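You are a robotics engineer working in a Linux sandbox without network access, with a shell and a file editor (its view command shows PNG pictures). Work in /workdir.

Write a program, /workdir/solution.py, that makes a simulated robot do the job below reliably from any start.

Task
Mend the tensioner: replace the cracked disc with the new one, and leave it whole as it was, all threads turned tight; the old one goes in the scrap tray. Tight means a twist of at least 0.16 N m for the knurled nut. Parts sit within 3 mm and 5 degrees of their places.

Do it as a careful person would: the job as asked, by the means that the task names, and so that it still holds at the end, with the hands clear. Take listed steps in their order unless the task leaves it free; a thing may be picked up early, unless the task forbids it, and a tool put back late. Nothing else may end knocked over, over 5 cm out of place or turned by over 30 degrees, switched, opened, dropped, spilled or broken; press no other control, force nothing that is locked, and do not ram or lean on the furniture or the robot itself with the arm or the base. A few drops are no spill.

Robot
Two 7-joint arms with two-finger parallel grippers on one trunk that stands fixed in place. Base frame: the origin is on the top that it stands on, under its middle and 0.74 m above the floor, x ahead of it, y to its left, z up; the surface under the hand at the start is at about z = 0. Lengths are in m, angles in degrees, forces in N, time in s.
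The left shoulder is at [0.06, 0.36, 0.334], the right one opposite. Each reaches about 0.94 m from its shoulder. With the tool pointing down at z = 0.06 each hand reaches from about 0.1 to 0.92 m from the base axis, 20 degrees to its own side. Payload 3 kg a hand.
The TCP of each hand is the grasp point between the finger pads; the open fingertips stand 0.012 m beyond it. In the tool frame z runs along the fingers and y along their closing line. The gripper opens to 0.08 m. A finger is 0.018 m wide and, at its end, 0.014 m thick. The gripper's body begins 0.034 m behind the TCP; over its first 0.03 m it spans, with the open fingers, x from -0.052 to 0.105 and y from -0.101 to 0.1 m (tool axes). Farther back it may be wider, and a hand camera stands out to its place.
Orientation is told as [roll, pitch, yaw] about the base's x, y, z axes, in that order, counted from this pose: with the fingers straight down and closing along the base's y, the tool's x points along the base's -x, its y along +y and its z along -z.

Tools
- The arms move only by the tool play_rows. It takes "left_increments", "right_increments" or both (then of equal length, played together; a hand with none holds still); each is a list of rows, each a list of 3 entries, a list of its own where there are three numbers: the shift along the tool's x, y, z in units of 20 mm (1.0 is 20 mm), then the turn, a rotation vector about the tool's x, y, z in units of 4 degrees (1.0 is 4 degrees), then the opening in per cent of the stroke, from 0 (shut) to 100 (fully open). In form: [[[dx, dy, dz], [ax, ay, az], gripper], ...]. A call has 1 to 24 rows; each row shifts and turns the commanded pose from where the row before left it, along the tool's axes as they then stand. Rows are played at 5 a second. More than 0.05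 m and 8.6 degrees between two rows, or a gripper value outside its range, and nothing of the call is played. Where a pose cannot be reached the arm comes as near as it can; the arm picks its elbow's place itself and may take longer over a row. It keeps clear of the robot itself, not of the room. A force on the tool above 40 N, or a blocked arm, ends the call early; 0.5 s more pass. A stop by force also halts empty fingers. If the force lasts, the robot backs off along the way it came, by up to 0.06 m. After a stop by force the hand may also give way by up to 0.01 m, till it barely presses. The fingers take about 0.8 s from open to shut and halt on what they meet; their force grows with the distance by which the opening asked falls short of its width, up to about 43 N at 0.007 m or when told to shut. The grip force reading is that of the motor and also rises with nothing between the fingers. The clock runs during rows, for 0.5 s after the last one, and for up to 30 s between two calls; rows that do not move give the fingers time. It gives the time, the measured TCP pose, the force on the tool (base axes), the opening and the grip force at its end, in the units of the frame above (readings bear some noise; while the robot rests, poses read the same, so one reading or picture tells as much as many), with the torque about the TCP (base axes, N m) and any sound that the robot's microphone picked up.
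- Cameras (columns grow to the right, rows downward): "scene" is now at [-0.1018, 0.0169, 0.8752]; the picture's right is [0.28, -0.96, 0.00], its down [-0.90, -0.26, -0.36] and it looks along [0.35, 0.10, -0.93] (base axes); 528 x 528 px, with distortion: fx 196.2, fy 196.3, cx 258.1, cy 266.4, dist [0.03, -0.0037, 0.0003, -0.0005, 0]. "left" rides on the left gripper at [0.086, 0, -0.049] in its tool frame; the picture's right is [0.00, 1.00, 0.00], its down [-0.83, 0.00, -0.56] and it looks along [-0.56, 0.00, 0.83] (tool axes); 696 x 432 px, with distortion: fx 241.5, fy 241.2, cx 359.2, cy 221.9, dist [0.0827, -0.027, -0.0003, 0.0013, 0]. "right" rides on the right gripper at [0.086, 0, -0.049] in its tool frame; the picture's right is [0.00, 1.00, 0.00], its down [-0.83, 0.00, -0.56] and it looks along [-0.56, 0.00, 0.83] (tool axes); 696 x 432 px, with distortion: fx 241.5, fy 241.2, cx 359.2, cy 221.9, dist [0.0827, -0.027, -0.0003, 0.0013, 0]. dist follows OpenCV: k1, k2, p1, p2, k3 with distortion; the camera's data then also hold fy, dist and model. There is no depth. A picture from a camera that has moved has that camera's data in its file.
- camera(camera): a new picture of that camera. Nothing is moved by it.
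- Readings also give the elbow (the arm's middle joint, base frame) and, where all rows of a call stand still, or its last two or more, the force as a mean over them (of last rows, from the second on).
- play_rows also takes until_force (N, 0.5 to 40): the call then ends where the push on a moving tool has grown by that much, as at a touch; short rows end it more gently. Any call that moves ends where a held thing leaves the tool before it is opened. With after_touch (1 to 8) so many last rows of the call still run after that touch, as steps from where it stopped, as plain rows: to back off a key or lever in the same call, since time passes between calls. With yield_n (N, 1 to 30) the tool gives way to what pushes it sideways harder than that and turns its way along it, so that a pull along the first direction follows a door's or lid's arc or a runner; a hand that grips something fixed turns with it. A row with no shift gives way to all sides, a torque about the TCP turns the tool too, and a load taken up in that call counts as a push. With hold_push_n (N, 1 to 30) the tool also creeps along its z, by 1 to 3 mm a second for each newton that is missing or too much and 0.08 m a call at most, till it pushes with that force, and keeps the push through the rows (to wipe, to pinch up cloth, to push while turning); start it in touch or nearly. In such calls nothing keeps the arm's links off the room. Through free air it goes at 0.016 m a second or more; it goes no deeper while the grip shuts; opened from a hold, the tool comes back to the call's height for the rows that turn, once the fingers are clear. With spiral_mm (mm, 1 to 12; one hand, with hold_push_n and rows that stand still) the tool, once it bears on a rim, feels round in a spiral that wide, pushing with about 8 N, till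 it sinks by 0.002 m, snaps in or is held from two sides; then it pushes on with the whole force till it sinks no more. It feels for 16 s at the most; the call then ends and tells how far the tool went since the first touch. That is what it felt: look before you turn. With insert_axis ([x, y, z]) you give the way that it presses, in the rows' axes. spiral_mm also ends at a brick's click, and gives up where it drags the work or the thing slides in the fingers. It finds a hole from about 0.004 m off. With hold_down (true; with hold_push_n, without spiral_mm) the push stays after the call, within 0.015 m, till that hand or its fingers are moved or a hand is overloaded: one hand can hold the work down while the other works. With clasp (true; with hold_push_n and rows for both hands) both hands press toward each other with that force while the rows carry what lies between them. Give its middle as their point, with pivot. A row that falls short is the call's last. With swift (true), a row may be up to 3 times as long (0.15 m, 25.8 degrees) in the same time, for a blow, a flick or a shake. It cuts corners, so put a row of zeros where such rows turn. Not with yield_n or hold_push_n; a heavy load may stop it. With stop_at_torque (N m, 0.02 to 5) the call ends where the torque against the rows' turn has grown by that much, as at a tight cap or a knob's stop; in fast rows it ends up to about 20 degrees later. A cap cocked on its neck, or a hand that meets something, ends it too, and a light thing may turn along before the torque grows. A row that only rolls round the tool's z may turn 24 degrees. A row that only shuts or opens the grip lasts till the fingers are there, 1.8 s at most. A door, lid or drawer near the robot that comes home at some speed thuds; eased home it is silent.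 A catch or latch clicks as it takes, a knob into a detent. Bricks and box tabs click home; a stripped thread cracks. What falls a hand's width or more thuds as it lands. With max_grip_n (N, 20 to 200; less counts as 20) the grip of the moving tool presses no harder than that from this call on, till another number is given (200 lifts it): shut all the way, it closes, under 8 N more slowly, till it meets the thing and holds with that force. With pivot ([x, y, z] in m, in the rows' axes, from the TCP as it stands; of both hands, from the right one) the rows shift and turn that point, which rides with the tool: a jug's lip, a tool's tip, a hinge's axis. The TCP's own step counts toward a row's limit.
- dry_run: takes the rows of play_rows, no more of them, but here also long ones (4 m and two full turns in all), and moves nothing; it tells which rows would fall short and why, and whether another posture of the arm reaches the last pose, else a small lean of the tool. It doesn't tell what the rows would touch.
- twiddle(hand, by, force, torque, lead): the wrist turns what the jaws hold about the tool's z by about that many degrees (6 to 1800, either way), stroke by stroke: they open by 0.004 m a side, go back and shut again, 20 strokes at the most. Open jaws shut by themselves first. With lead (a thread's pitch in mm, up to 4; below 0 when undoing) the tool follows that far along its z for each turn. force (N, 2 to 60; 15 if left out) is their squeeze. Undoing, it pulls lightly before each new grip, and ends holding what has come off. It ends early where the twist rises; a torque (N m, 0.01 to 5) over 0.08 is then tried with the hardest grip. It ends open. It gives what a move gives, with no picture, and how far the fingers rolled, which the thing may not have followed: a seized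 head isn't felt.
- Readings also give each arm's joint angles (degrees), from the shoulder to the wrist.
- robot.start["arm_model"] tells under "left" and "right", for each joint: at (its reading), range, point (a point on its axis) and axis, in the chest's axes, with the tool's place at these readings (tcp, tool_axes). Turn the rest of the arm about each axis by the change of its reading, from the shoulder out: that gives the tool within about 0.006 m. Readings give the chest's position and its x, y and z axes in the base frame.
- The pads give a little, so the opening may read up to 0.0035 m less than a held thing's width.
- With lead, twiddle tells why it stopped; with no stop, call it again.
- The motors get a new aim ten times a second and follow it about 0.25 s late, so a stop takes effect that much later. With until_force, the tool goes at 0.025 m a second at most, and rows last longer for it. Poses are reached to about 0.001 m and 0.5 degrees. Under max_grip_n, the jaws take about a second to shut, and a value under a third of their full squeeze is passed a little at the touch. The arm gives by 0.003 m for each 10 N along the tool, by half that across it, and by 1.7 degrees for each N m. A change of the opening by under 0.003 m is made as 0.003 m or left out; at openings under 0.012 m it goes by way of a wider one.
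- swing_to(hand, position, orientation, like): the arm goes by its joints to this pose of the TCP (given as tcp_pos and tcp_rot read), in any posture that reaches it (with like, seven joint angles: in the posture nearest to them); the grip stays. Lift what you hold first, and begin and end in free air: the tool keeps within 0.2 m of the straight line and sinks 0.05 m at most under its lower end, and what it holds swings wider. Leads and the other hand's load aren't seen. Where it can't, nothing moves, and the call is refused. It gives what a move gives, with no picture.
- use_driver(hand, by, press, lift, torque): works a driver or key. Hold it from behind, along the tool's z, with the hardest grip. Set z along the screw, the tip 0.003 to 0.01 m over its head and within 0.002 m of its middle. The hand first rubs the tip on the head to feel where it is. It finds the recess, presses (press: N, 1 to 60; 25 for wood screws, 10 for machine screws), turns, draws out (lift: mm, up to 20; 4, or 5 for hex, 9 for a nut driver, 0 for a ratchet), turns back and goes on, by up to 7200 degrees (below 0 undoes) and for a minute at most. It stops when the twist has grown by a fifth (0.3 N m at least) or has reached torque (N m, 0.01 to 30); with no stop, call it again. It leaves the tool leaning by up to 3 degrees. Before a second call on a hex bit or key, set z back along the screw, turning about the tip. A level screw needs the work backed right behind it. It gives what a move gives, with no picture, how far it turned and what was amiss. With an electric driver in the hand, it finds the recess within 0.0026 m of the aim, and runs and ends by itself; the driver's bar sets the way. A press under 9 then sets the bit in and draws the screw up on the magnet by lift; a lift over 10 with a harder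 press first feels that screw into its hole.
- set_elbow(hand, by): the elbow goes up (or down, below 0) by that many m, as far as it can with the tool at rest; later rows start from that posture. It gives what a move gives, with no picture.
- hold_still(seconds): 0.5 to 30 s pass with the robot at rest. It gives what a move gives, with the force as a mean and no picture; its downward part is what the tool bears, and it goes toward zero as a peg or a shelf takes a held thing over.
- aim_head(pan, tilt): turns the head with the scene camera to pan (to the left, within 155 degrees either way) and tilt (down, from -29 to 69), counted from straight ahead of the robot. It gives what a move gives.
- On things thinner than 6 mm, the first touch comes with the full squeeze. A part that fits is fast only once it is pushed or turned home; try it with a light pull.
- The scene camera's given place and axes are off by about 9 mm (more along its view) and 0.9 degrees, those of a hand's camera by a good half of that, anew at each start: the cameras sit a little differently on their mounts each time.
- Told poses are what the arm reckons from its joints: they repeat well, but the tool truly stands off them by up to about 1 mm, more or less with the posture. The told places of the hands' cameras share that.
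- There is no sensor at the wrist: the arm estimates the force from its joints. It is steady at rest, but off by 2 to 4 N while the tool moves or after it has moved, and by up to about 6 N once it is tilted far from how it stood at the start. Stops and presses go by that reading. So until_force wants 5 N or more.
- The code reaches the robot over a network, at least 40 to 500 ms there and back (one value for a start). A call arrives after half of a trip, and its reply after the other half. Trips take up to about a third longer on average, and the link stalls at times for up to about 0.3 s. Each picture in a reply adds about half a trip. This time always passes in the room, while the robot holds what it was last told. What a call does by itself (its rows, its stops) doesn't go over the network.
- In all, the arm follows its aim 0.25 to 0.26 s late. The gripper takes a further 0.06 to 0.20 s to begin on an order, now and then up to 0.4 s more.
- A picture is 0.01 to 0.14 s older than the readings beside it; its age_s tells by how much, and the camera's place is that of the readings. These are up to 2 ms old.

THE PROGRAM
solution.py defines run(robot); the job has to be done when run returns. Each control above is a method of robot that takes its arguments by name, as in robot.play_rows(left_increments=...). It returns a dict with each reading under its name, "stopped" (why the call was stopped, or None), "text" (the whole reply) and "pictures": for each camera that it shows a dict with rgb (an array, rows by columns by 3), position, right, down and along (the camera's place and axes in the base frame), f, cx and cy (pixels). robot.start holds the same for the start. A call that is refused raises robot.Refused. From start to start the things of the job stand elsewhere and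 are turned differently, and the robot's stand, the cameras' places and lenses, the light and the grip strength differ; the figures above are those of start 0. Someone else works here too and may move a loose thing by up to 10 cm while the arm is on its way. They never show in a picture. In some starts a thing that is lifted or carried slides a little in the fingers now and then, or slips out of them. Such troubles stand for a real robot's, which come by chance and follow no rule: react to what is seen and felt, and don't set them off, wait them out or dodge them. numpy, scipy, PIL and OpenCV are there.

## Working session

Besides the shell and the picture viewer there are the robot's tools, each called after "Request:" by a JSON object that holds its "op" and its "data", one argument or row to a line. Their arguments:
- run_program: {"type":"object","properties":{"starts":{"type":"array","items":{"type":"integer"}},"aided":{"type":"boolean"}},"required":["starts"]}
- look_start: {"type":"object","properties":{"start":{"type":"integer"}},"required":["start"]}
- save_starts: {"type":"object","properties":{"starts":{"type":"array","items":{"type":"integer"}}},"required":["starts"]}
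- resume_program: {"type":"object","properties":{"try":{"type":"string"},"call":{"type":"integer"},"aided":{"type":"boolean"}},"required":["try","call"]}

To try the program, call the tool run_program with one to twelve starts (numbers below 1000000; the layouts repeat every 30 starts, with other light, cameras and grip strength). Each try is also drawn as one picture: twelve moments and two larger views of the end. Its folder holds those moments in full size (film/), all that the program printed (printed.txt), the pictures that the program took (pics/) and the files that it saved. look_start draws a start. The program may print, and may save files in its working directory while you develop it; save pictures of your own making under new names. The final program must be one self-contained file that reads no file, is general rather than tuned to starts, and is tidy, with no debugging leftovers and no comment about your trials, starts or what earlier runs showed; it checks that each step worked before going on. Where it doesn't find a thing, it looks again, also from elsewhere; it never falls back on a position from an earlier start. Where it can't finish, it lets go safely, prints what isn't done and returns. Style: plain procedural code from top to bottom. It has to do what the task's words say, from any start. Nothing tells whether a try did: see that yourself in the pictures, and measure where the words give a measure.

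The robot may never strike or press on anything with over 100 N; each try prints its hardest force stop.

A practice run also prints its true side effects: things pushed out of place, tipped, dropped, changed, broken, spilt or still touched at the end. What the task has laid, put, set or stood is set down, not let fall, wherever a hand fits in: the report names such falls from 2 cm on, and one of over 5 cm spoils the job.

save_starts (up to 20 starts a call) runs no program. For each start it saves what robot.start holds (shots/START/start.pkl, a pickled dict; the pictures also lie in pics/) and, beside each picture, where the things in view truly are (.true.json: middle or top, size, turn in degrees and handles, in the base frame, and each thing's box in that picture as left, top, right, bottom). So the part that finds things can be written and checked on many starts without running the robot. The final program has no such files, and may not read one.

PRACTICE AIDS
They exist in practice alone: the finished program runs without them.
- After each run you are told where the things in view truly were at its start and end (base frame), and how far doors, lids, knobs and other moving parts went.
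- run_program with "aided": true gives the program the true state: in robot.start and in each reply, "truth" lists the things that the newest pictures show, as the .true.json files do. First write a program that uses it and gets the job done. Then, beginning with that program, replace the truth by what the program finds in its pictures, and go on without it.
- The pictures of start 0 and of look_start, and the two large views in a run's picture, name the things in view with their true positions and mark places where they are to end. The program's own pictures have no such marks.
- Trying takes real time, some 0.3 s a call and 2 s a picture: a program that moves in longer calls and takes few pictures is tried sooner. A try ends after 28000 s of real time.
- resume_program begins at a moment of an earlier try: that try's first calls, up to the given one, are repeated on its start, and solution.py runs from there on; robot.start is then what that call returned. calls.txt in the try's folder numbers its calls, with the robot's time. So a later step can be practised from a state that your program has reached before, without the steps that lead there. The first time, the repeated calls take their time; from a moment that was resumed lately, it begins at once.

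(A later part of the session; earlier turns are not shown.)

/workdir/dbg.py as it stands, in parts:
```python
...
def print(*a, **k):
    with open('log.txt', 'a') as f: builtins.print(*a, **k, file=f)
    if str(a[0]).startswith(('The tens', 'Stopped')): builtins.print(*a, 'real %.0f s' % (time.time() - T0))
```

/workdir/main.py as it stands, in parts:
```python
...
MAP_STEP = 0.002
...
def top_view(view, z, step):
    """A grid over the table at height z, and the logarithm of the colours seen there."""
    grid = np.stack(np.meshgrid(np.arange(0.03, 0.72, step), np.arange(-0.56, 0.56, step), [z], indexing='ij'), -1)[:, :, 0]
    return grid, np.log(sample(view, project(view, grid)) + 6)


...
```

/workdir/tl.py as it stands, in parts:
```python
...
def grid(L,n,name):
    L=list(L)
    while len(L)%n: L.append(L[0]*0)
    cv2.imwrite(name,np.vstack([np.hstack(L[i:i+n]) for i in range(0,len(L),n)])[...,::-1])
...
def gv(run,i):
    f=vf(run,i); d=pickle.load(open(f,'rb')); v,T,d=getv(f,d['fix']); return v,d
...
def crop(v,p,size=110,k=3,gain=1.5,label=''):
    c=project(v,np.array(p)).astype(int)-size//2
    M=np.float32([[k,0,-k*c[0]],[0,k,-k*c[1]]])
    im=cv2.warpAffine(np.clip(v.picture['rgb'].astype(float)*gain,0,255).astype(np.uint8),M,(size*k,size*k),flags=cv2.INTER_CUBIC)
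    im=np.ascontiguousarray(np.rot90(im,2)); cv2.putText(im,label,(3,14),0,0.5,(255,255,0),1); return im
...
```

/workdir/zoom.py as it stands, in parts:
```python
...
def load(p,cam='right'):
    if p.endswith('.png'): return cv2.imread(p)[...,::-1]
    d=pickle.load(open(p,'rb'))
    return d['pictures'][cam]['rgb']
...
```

```bash
cd /workdir && grep -h -E "DROP|SHOTS|lost|no grip|trouble" runs/019_start*/log.txt | cut -c1-200; grep -c SLIPPED runs/01[678]*/log.txt runs/01[67]*/printed.txt 2>/dev/null
```

```text
DROP nut 0.045 ([0.269, 0.131, 0.026], 180, [0.028, 0.028, 0.016], [0.018, 0.034], -169.0) from post 0.037
SHOTS nut flipped 8
no grip
DROP weight 0.045 ([0.32, 0.11, 0.072], 93, [0.034, 0.034, 0.016], [0.051, 0.094], -105.0) from post 0.020
SHOTS weight rim 14
DROP cracked disc 0.045 ([0.469, 0.182, 0.006], 180, [0.046, 0.046, 0.011], [0.0, 0.011], -15.0) from post 0.183
SHOTS cracked disc flipped 20
DROP cracked disc 0.015 ([0.388, 0.16, 0.006], 0, [0.046, 0.046, 0.011], [0.0, 0.011], -133.0) from post 0.101
DROP cracked disc 0.045 ([0.391, 0.169, 0.006], 180, [0.046, 0.046, 0.011], [0.0, 0.011], -80.0) from post 0.108
SHOTS cracked disc flipped 24
DROP cracked disc 0.015 ([0.467, 0.17, 0.006], 0, [0.046, 0.046, 0.011], [0.0, 0.011], 171.0) from post 0.177
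DROP cracked disc 0.045 ([0.347, 0.148, 0.017], 145, [0.046, 0.046, 0.011], [-0.002, 0.037], 112.0) from post 0.060
SHOTS cracked disc rim 28
DROP nut 0.045 None 
DROP weight 0.045 None 
DROP cracked disc 0.045 None 
DROP nut 0.045 None 
DROP weight 0.045 None 
DROP cracked disc 0.045 None 
DROP nut 0.045 ([-0.018, -0.259, 0.014], 90, [0.028, 0.028, 0.016], [-0.006, 0.034], -115.0) from post 0.396
SHOTS nut rim 8
DROP weight 0.045 ([0.136, 0.034, 0.008], 180, [0.034, 0.034, 0.016], [0.0, 0.016], -70.0) from post 0.081
SHOTS weight flipped 14
DROP weight 0.015 ([0.102, -0.046, 0.008], 0, [0.034, 0.034, 0.016], [0.0, 0.016], -14.0) from post 0.155
DROP weight 0.045 ([0.139, 0.02, 0.008], 180, [0.034, 0.034, 0.016], [0.0, 0.016], -100.0) from post 0.085
SHOTS weight flipped 18
DROP weight 0.015 ([0.131, -0.059, 0.008], 0, [0.034, 0.034, 0.016], [0.0, 0.016], 83.0) from post 0.146
DROP weight 0.045 ([0.127, 0.3, 0.017], 90, [0.034, 0.034, 0.016], [-0.006, 0.04], 128.0) from post 0.252
SHOTS weight rim 22
DROP cracked disc 0.045 ([0.113, 0.011, 0.006], 180, [0.046, 0.046, 0.011], [0.0, 0.011], -93.0) from post 0.112
SHOTS cracked disc flipped 28
DROP cracked disc 0.015 ([0.161, 0.085, 0.024], 0, [0.046, 0.046, 0.011], [0.018, 0.029], -97.0) from post 0.056
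no grip
DROP nut 0.045 ([-0.033, -0.155, 0.014], 90, [0.028, 0.028, 0.016], [-0.004, 0.032], -134.0) from post 0.431
SHOTS nut rim 8
DROP weight 0.045 ([0.306, 0.143, 0.008], 0, [0.034, 0.034, 0.016], [0.0, 0.016], 145.0) from post 0.081
DROP weight 0.015 ([0.307, 0.14, 0.008], 180, [0.034, 0.034, 0.016], [0.0, 0.016], -159.0) from post 0.078
SHOTS weight flipped 14
DROP weight 0.045 ([0.341, 0.173, 0.017], 90, [0.034, 0.034, 0.016], [-0.001, 0.036], -171.0) from post 0.105
SHOTS weight rim 18
DROP cracked disc 0.045 ([-0.014, 0.151, 0.023], 90, [0.046, 0.046, 0.011], [-0.009, 0.055], -24.0) from post 0.360
SHOTS cracked disc rim 24
DROP nut 0.045 ([0.391, -0.258, 0.014], 90, [0.028, 0.028, 0.016], [-0.003, 0.031], -92.0) from post 0.258
SHOTS nut rim 8
DROP weight 0.045 ([0.256, 0.021, 0.026], 180, [0.034, 0.034, 0.016], [0.018, 0.034], 163.0) from post 0.058
SHOTS weight flipped 14
DROP weight 0.015 ([0.3, -0.016, 0.064], 180, [0.034, 0.034, 0.016], [0.056, 0.072], -176.0) from post 0.001
SHOTS weight flipped 18
DROP weight 0.045 ([0.237, -0.064, 0.008], 180, [0.034, 0.034, 0.016], [0.0, 0.016], -175.0) from post 0.079
SHOTS weight flipped 22
DROP weight 0.015 ([0.284, -0.052, 0.026], 0, [0.034, 0.034, 0.016], [0.018, 0.034], -59.0) from post 0.038
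no grip
DROP cracked disc 0.045 ([0.358, -0.077, 0.018], 37, [0.046, 0.046, 0.011], [-0.003, 0.039], 16.0) from post 0.083
SHOTS cracked disc rim 28
runs/018_start31/log.txt:2
runs/018_start32/log.txt:0
runs/018_start33/log.txt:0
runs/018_start34/log.txt:0
runs/018_start36/log.txt:0
runs/018_start37/log.txt:0
runs/018_start39/log.txt:0
runs/018_start65/log.txt:0
runs/016_start1/printed.txt:0
runs/016_start11/printed.txt:0
runs/016_start12/printed.txt:0
runs/016_start13/printed.txt:0
runs/016_start14/printed.txt:0
runs/016_start15/printed.txt:0
runs/016_start2/printed.txt:0
runs/016_start3/printed.txt:0
runs/016_start4/printed.txt:0
runs/016_start5/printed.txt:0
runs/016_start6/printed.txt:0
runs/016_start8/printed.txt:0
runs/017_start30/printed.txt:1
runs/017_start35/printed.txt:0
```

```bash
cd /workdir && cat > tmp/t26.py <<'E'
exec(open('/workdir/tl.py').read())
L=[]
for run,i in (('018_start31',44),('018_start33',1),('018_start36',1),('019_start7',18)):
    v,d=gv(run,i); im=np.ascontiguousarray(np.rot90(v.picture['rgb'],2)); L.append(im)
grid(L,2,'tmp/a.png')
E
python3 tmp/t26.py; cat shots/0/pics/*scene*.true.json 2>/dev/null | head -c 2500; ls shots/0 shots/0/pics
```

```text
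{"time_s": 0.0, "things": [{"name": "tensioner base", "centre": [0.3, 0.111, 0.043], "size": [0.14, 0.09, 0.087], "yaw": -74.0, "tilt": 0, "foot_top_z": [0.0, 0.087], "box": [246, 246, 276, 263]}, {"name": "seat plate", "centre": [0.3, 0.111, 0.039], "size": [0.046, 0.046, 0.011], "yaw": -74.0, "tilt": 0, "foot_top_z": [0.034, 0.045]}, {"name": "disc", "centre": [0.394, -0.078, 0.014], "size": [0.046, 0.046, 0.011], "yaw": -79.0, "tilt": 0, "foot_top_z": [0.008, 0.019], "box": [298, 243, 308, 252]}, {"name": "brass weight", "centre": [0.3, 0.111, 0.064], "size": [0.034, 0.034, 0.016], "yaw": -74.0, "tilt": 0, "foot_top_z": [0.056, 0.072], "box": [257, 247, 264, 254]}, {"name": "knurled nut", "centre": [0.3, 0.111, 0.081], "size": [0.028, 0.028, 0.016], "yaw": -74.0, "tilt": 0, "foot_top_z": [0.073, 0.089], "box": [258, 245, 264, 250]}, {"name": "cracked disc", "centre": [0.3, 0.111, 0.05], "size": [0.046, 0.046, 0.011], "yaw": -74.0, "tilt": 0, "foot_top_z": [0.045, 0.056], "box": [256, 248, 266, 256]}, {"name": "scrap tin", "top": [0.312, 0.303, 0.004], "size": [0.124, 0.104], "yaw": -61.0}, {"name": "tensioner leaflet", "centre": [0.605, 0.013, 0.133], "size": [0.42, 0.193, 0.265], "yaw": -84.0, "tilt": 0, "foot_top_z": [0.0, 0.265], "box": [252, 153, 352, 232]}, {"name": "scrap tray", "centre": [0.312, 0.303, 0.013], "size": [0.13, 0.11, 0.025], "yaw": -61.0, "tilt": 0, "foot_top_z": [0.0, 0.025], "box": [209, 230, 239, 255]}, {"name": "tensioner parts board", "centre": [0.353, -0.104, 0.008], "size": [0.17, 0.17, 0.016], "yaw": -71.0, "tilt": 0, "foot_top_z": [0.0, 0.016], "box": [287, 241, 326, 274]}]}shots/0:
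pics
start.pkl

shots/0/pics:
000_left.json
000_left.png
000_left.true.json
000_right.json
000_right.png
000_right.true.json
000_scene.json
000_scene.png
000_scene.true.json
```

View /workdir/tmp/a.png

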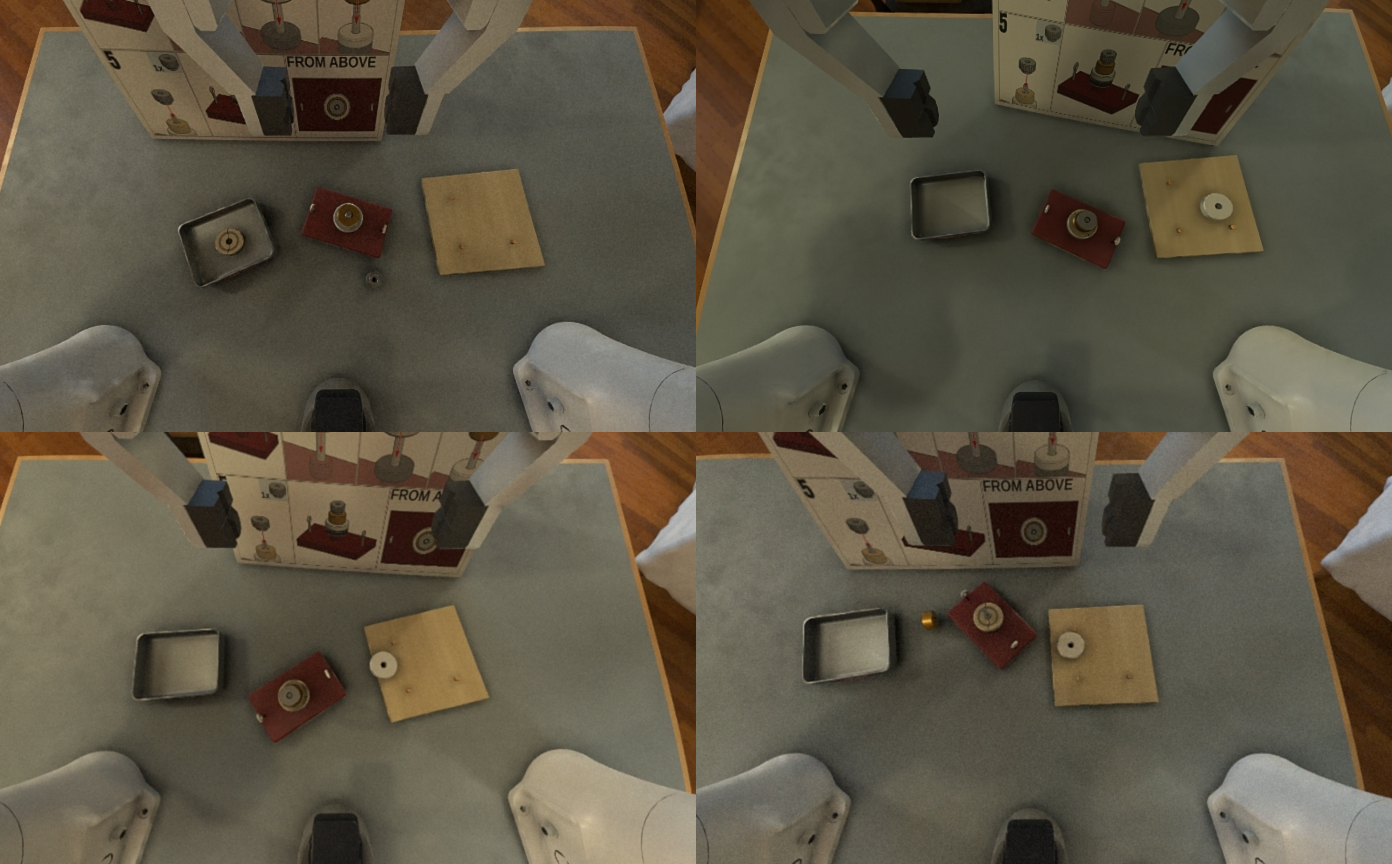

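```bash
cd /workdir && grep -h -B3 "no grip" runs/019_start*/log.txt | cut -c1-220; python3 - <<'E'
import pickle
d=pickle.load(open('/workdir/shots/0/start.pkl','rb'))
print([k for k in d]); 
for j in d['arm_model']['left'] if isinstance(d['arm_model']['left'],list) else d['arm_model']['left'].items(): print(j)
E
```

```text
  v11 t150 [275.0, 137.0, 84.0] 2
r hover nut clear -0.47 t152/441 [270.3, 130.3, 124.9] [0.5, -0.1, 0.3] w 0.0556 0.0 F [-1.8, -1.2, 0.2] ['stops so far: 1, the hardest at 49 N']
r stop t157/451 [269.5, 130.9, 68.1] [0.4, -0.2, 0.3] w 0.0396 0.1 F [-2.1, -1.3, 2.0] ['stops so far: 1, the hardest at 49 N', 'stopped in row 16 (right hand): touch']
no grip
--
DROP cracked disc 0.015 ([0.161, 0.085, 0.024], 0, [0.046, 0.046, 0.011], [0.018, 0.029], -97.0) from post 0.056
r hover cracked disc clear -0.41 t416/907 [160.4, 84.8, 125.3] [0.1, -0.1, -9.7] w 0.056 0.1 F [-1.9, 0.3, 0.7] ['stops so far: 1, the hardest at 40 N']
r stop t421/915 [160.9, 85.1, 63.9] [0.2, -0.1, -9.7] w 0.0591 0.1 F [-1.6, 0.4, 0.9] ['stops so far: 1, the hardest at 40 N', 'stopped in row 18 (right hand): touch']
no grip
--
DROP weight 0.015 ([0.284, -0.052, 0.026], 0, [0.034, 0.034, 0.016], [0.018, 0.034], -59.0) from post 0.038
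l hover weight clear -0.47 t290/657 [285.1, -51.0, 125.1] [0.2, -0.1, 19.7] w 0.0564 0.1 F [-0.1, 0.0, -0.8] 
l stop t295/666 [283.7, -51.7, 68.5] [0.2, -0.1, 20.0] w 0.0462 0.1 F [0.0, -1.5, 1.9] ['stopped in row 16 (left hand): touch']
no grip
['stopped', 'text', 'clock', 'left_tcp_pos', 'left_tcp_rot', 'left_force', 'left_torque', 'left_width', 'left_grasp_force', 'left_joint angles', 'left_elbow', 'right_tcp_pos', 'right_tcp_rot', 'right_force', 'right_torque', 'right_width', 'right_grasp_force', 'right_joint angles', 'right_elbow', 'chest position', 'chest axes', 'head pan, tilt', 'pictures', 'arm_model']
('at', [-11.29, -26.88, 3.06, 159.94, 1.88, 46.91, -9.87])
('range', [[-164.0, 164.0], [-99.0, 99.0], [-164.0, 164.0], [6.0, 174.0], [-164.0, 164.0], [-33.0, 179.0], [-209.0, 119.0]])
('point', [[0.06, 0.36, 0.0], [0.06, 0.36, 0.0], [-0.0801, 0.332, 0.2819], [-0.0072, 0.3421, 0.3191], [0.3251, 0.3971, 0.1171], [0.3251, 0.3971, 0.1171], [0.4118, 0.4121, 0.0101]])
('axis', [[0.0, 0.0, -1.0], [-0.1958, 0.9806, 0.0], [0.4433, 0.0885, -0.892], [-0.1488, 0.9886, 0.0241], [-0.7196, -0.125, 0.6831], [-0.171, 0.9853, 0.0002], [-0.0001, -0.0002, 1.0]])
('slides', [False, False, False, False, False, False, False])
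('tcp', [0.4118, 0.4121, -0.0899])
('tool_axes', [[-1.0, 0.0004, -0.0001], [0.0004, 1.0, 0.0002], [0.0001, 0.0002, -1.0]])
```

```bash
cd /workdir && cat > tmp/t27.py <<'E'
exec(open('/workdir/tl.py').read())
L=[]
for run,i,c in (('019_start0',8,(0.269,0.131,0.026)),('019_start0',28,(0.347,0.148,0.017)),('019_start8',28,(0.358,-0.077,0.018)),('019_start7',18,(0.341,0.173,0.017)),('019_start8',8,(0.391,-0.258,0.014))):
    for k in range(4):
        try:
            v,d=gv(run,i+k); L.append(crop(v,c,size=130,k=2,label='%s %d z%.0f'%(run[-2:],i+k,v.tcp[2]*1000)))
        except Exception as e: L.append(L[-1]*0)
grid(L,4,'tmp/a.png')
E
python3 tmp/t27.py
```

```text
(no output)
```

View /workdir/tmp/a.png

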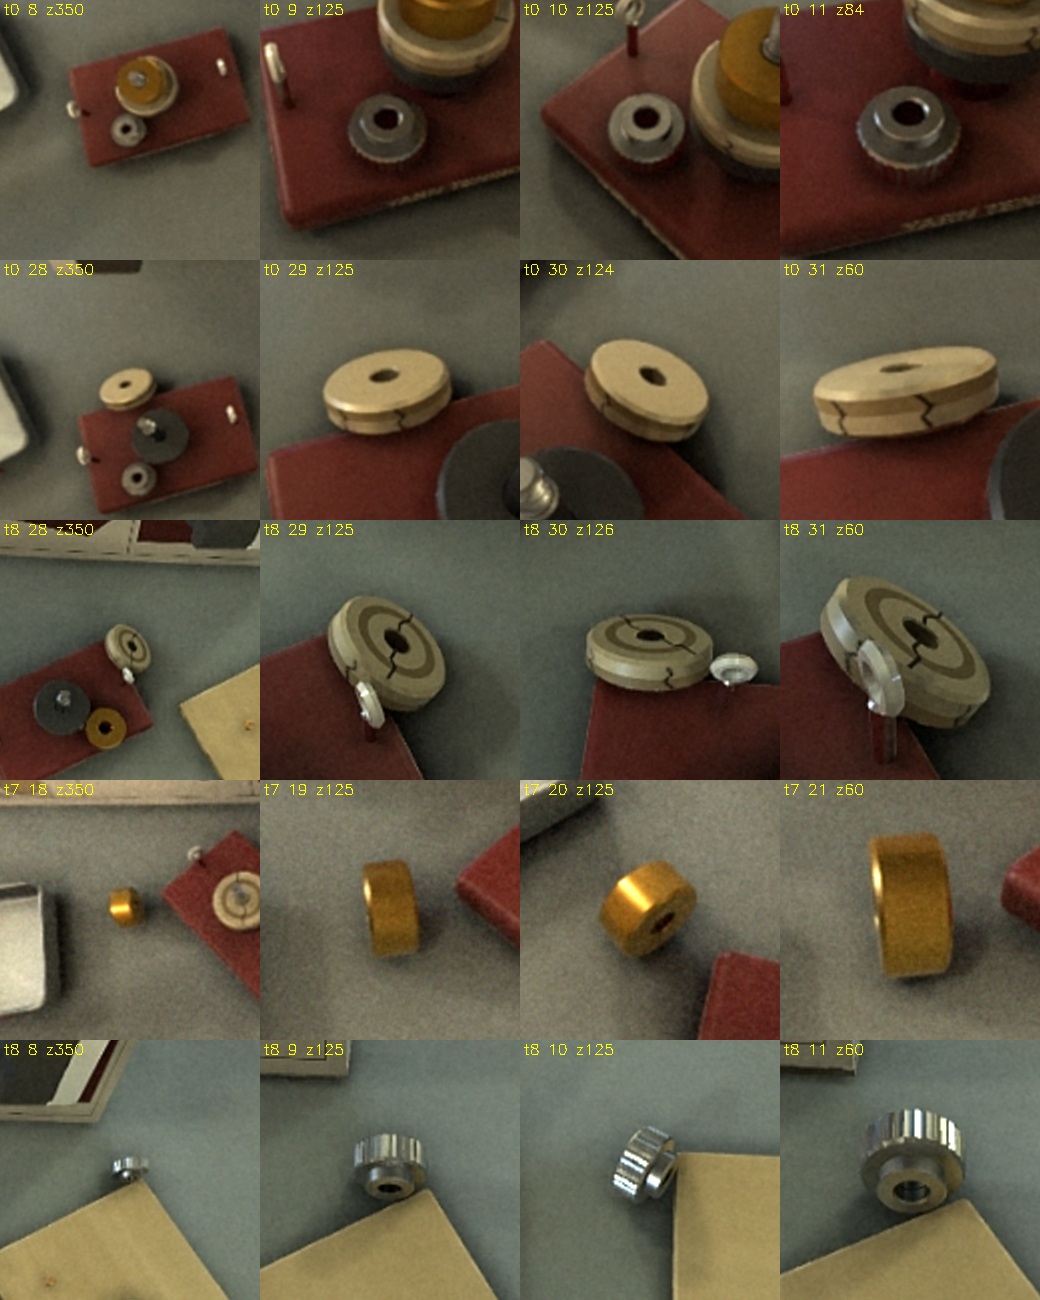

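```bash
cd /workdir && cp main.py old/main_v2b.py && grep -h "hover" runs/01[67]*/printed.txt runs/018*/log.txt | awk '{for(i=1;i<=NF;i++) if($i=="clear" && $(i+1)<0.3) print}' | cut -c1-110; cat > tmp/t28.py <<'E'
exec(open('/workdir/tl.py').read())
def find_changes(view, before):
    grid, colours = top_view(view, 0.016, MAP_STEP)
    change = cv2.GaussianBlur(np.nan_to_num(colours - top_view(before, 0.016, MAP_STEP)[1]), (0, 0), 1)
    change = cv2.GaussianBlur(np.linalg.norm(change - np.median(change, axis=(0, 1)), axis=2), (0, 0), 3)
    peaks = (change > 0.08) & (change == cv2.dilate(change, np.ones((21, 21))))
    return grid[peaks][np.argsort(-change[peaks])], -np.sort(-change[peaks]), change
L=[]
for run,a,bs in (('018_start31',6,(14,38,44)),('019_start0',1,(8,14,28)),('019_start7',1,(18,)),('019_start8',1,(8,28)),('018_start33',6,None),('018_start36',6,None),('018_start37',6,None)):
    if bs is None:
        bs=[i for i in range(11,40) if glob.glob(f'runs/{run}/v{i:02d}_*') and gv(run,i)[0].tcp[2]>0.3][:1]
    for b in bs:
        v,d=gv(run,b); r=[gv(run,k) for k in (1,6)]; r=[x for x in r if x[1]['hand']==d['hand'] and x[0].tcp[2]>0.3][0][0]; r.fix=v.fix
        P,S,C=find_changes(v,r)
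        print(run,b,len(P),[(round(p[0]*1000),round(p[1]*1000),round(float(s),2)) for p,s in zip(P,S) if p[0]<0.5][:9])
        L.append(np.ascontiguousarray(np.dstack([np.clip(C*600,0,255).astype(np.uint8)[::-1,::-1]]*3))[::1,60:-60])
grid(L,3,'tmp/a.png')
E
python3 tmp/t28.py
```

```text
l hover new disc clear -0.27 t315/568 [350.4, 104.9, 125.8] [0.3, -0.2, -99.9] w 0.0447 47.2 F [-1.4, 0.2, -0.
r hover nut clear -0.49 t195/482 [266.5, -17.2, 124.8] [0.0, -0.2, 0.1] w 0.0369 0.1 F [-1.1, 1.8, -0.6] 
r hover nut clear -0.76 t500/1090 [249.8, 174.3, 124.7] [0.2, 0.1, 49.9] w 0.0554 0.0 F [-1.7, -0.5, 0.9] 
r hover nut clear -0.27 t616/1265 [664.7, -398.3, 125.0] [0.1, -0.1, -10.1] w 0.0369 0.0 F [-0.9, 1.3, -0.3] 
l hover weight clear -0.27 t216/549 [304.6, -105.4, 125.6] [-0.1, 0.0, -0.1] w 0.0328 45.7 F [-0.4, 0.4, -1.9]
l hover new disc clear -0.17 t276/669 [234.8, -250.8, 124.1] [0.0, 0.1, -170.0] w 0.0553 0.1 F [0.4, -0.7, -0.
l hover weight clear -0.27 t360/849 [304.6, -105.9, 125.6] [-0.2, -0.2, -0.4] w 0.0549 0.1 F [-1.0, -0.3, 0.1]
018_start31 14 60 [(494, 160, 2.64), (466, 222, 1.93), (466, 96, 1.61), (480, -246, 1.55), (466, -134, 1.54), (492, -206, 1.52), (298, -28, 0.79), (88, -40, 0.62), (492, 28, 0.19)]
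018_start31 38 1421 [(488, 206, 2.25), (460, 164, 1.61), (464, -158, 1.45), (466, -184, 1.44), (252, 152, 0.91), (292, -24, 0.75), (172, -14, 0.59), (294, -292, 0.5), (466, -30, 0.19)]
018_start31 44 66 [(492, 160, 2.66), (466, 222, 1.93), (466, 96, 1.61), (478, -246, 1.56), (464, -130, 1.52), (252, 152, 0.86), (298, -28, 0.73), (192, -60, 0.58), (294, -292, 0.5)]
019_start0 8 54 [(490, 222, 2.27), (496, 152, 1.62), (472, -162, 1.28), (266, 136, 0.81), (324, 140, 0.74), (314, 370, 0.26), (246, 326, 0.18), (240, -48, 0.15), (244, 70, 0.15)]
019_start0 14 1501 [(488, 224, 2.17), (494, 156, 1.64), (474, -160, 1.24), (300, 116, 1.01), (266, 136, 0.79), (340, 132, 0.77), (278, -36, 0.22), (282, 350, 0.22), (350, 76, 0.2)]
019_start0 28 62 [(490, 224, 2.18), (492, 156, 1.74), (470, -162, 1.33), (348, 120, 1.19), (264, 136, 0.78), (64, -36, 0.26), (260, -40, 0.24), (58, -148, 0.23), (322, 62, 0.21)]
019_start7 18 65 [(340, 162, 1.52), (342, 70, 1.22), (258, 344, 0.24), (444, -512, 0.22), (316, 354, 0.22), (468, 14, 0.19), (352, 24, 0.18), (360, 256, 0.17), (330, -544, 0.17)]
019_start8 8 1914 [(494, 204, 2.33), (474, -152, 1.16), (378, -244, 0.83), (316, -30, 0.79), (320, 230, 0.23), (350, 154, 0.16), (246, 208, 0.15), (132, 548, 0.15), (144, 532, 0.15)]
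019_start8 28 1884 [(496, 204, 2.45), (474, -152, 1.24), (354, -68, 1.06), (316, -34, 0.95), (320, -8, 0.91), (378, -244, 0.8), (336, 236, 0.6), (250, 124, 0.47), (236, 0, 0.43)]
018_start33 21 2342 [(214, 74, 1.26), (294, -68, 1.08), (286, -100, 1.07), (308, 118, 0.74), (174, -16, 0.46), (258, -136, 0.26), (258, -190, 0.17), (372, 140, 0.17), (30, -26, 0.16)]
018_start36 22 50 [(484, 156, 1.74), (380, 224, 1.45), (208, 64, 1.18), (260, 228, 1.1), (376, 132, 0.76), (66, -144, 0.2), (312, 316, 0.18), (180, -80, 0.18), (178, 122, 0.16)]
018_start37 21 1763 [(484, -198, 1.82), (482, -152, 1.53), (142, -14, 1.5), (294, 270, 1.38), (340, 58, 0.84), (334, 84, 0.84), (196, 12, 0.47), (298, -40, 0.25), (264, 356, 0.18)]
```

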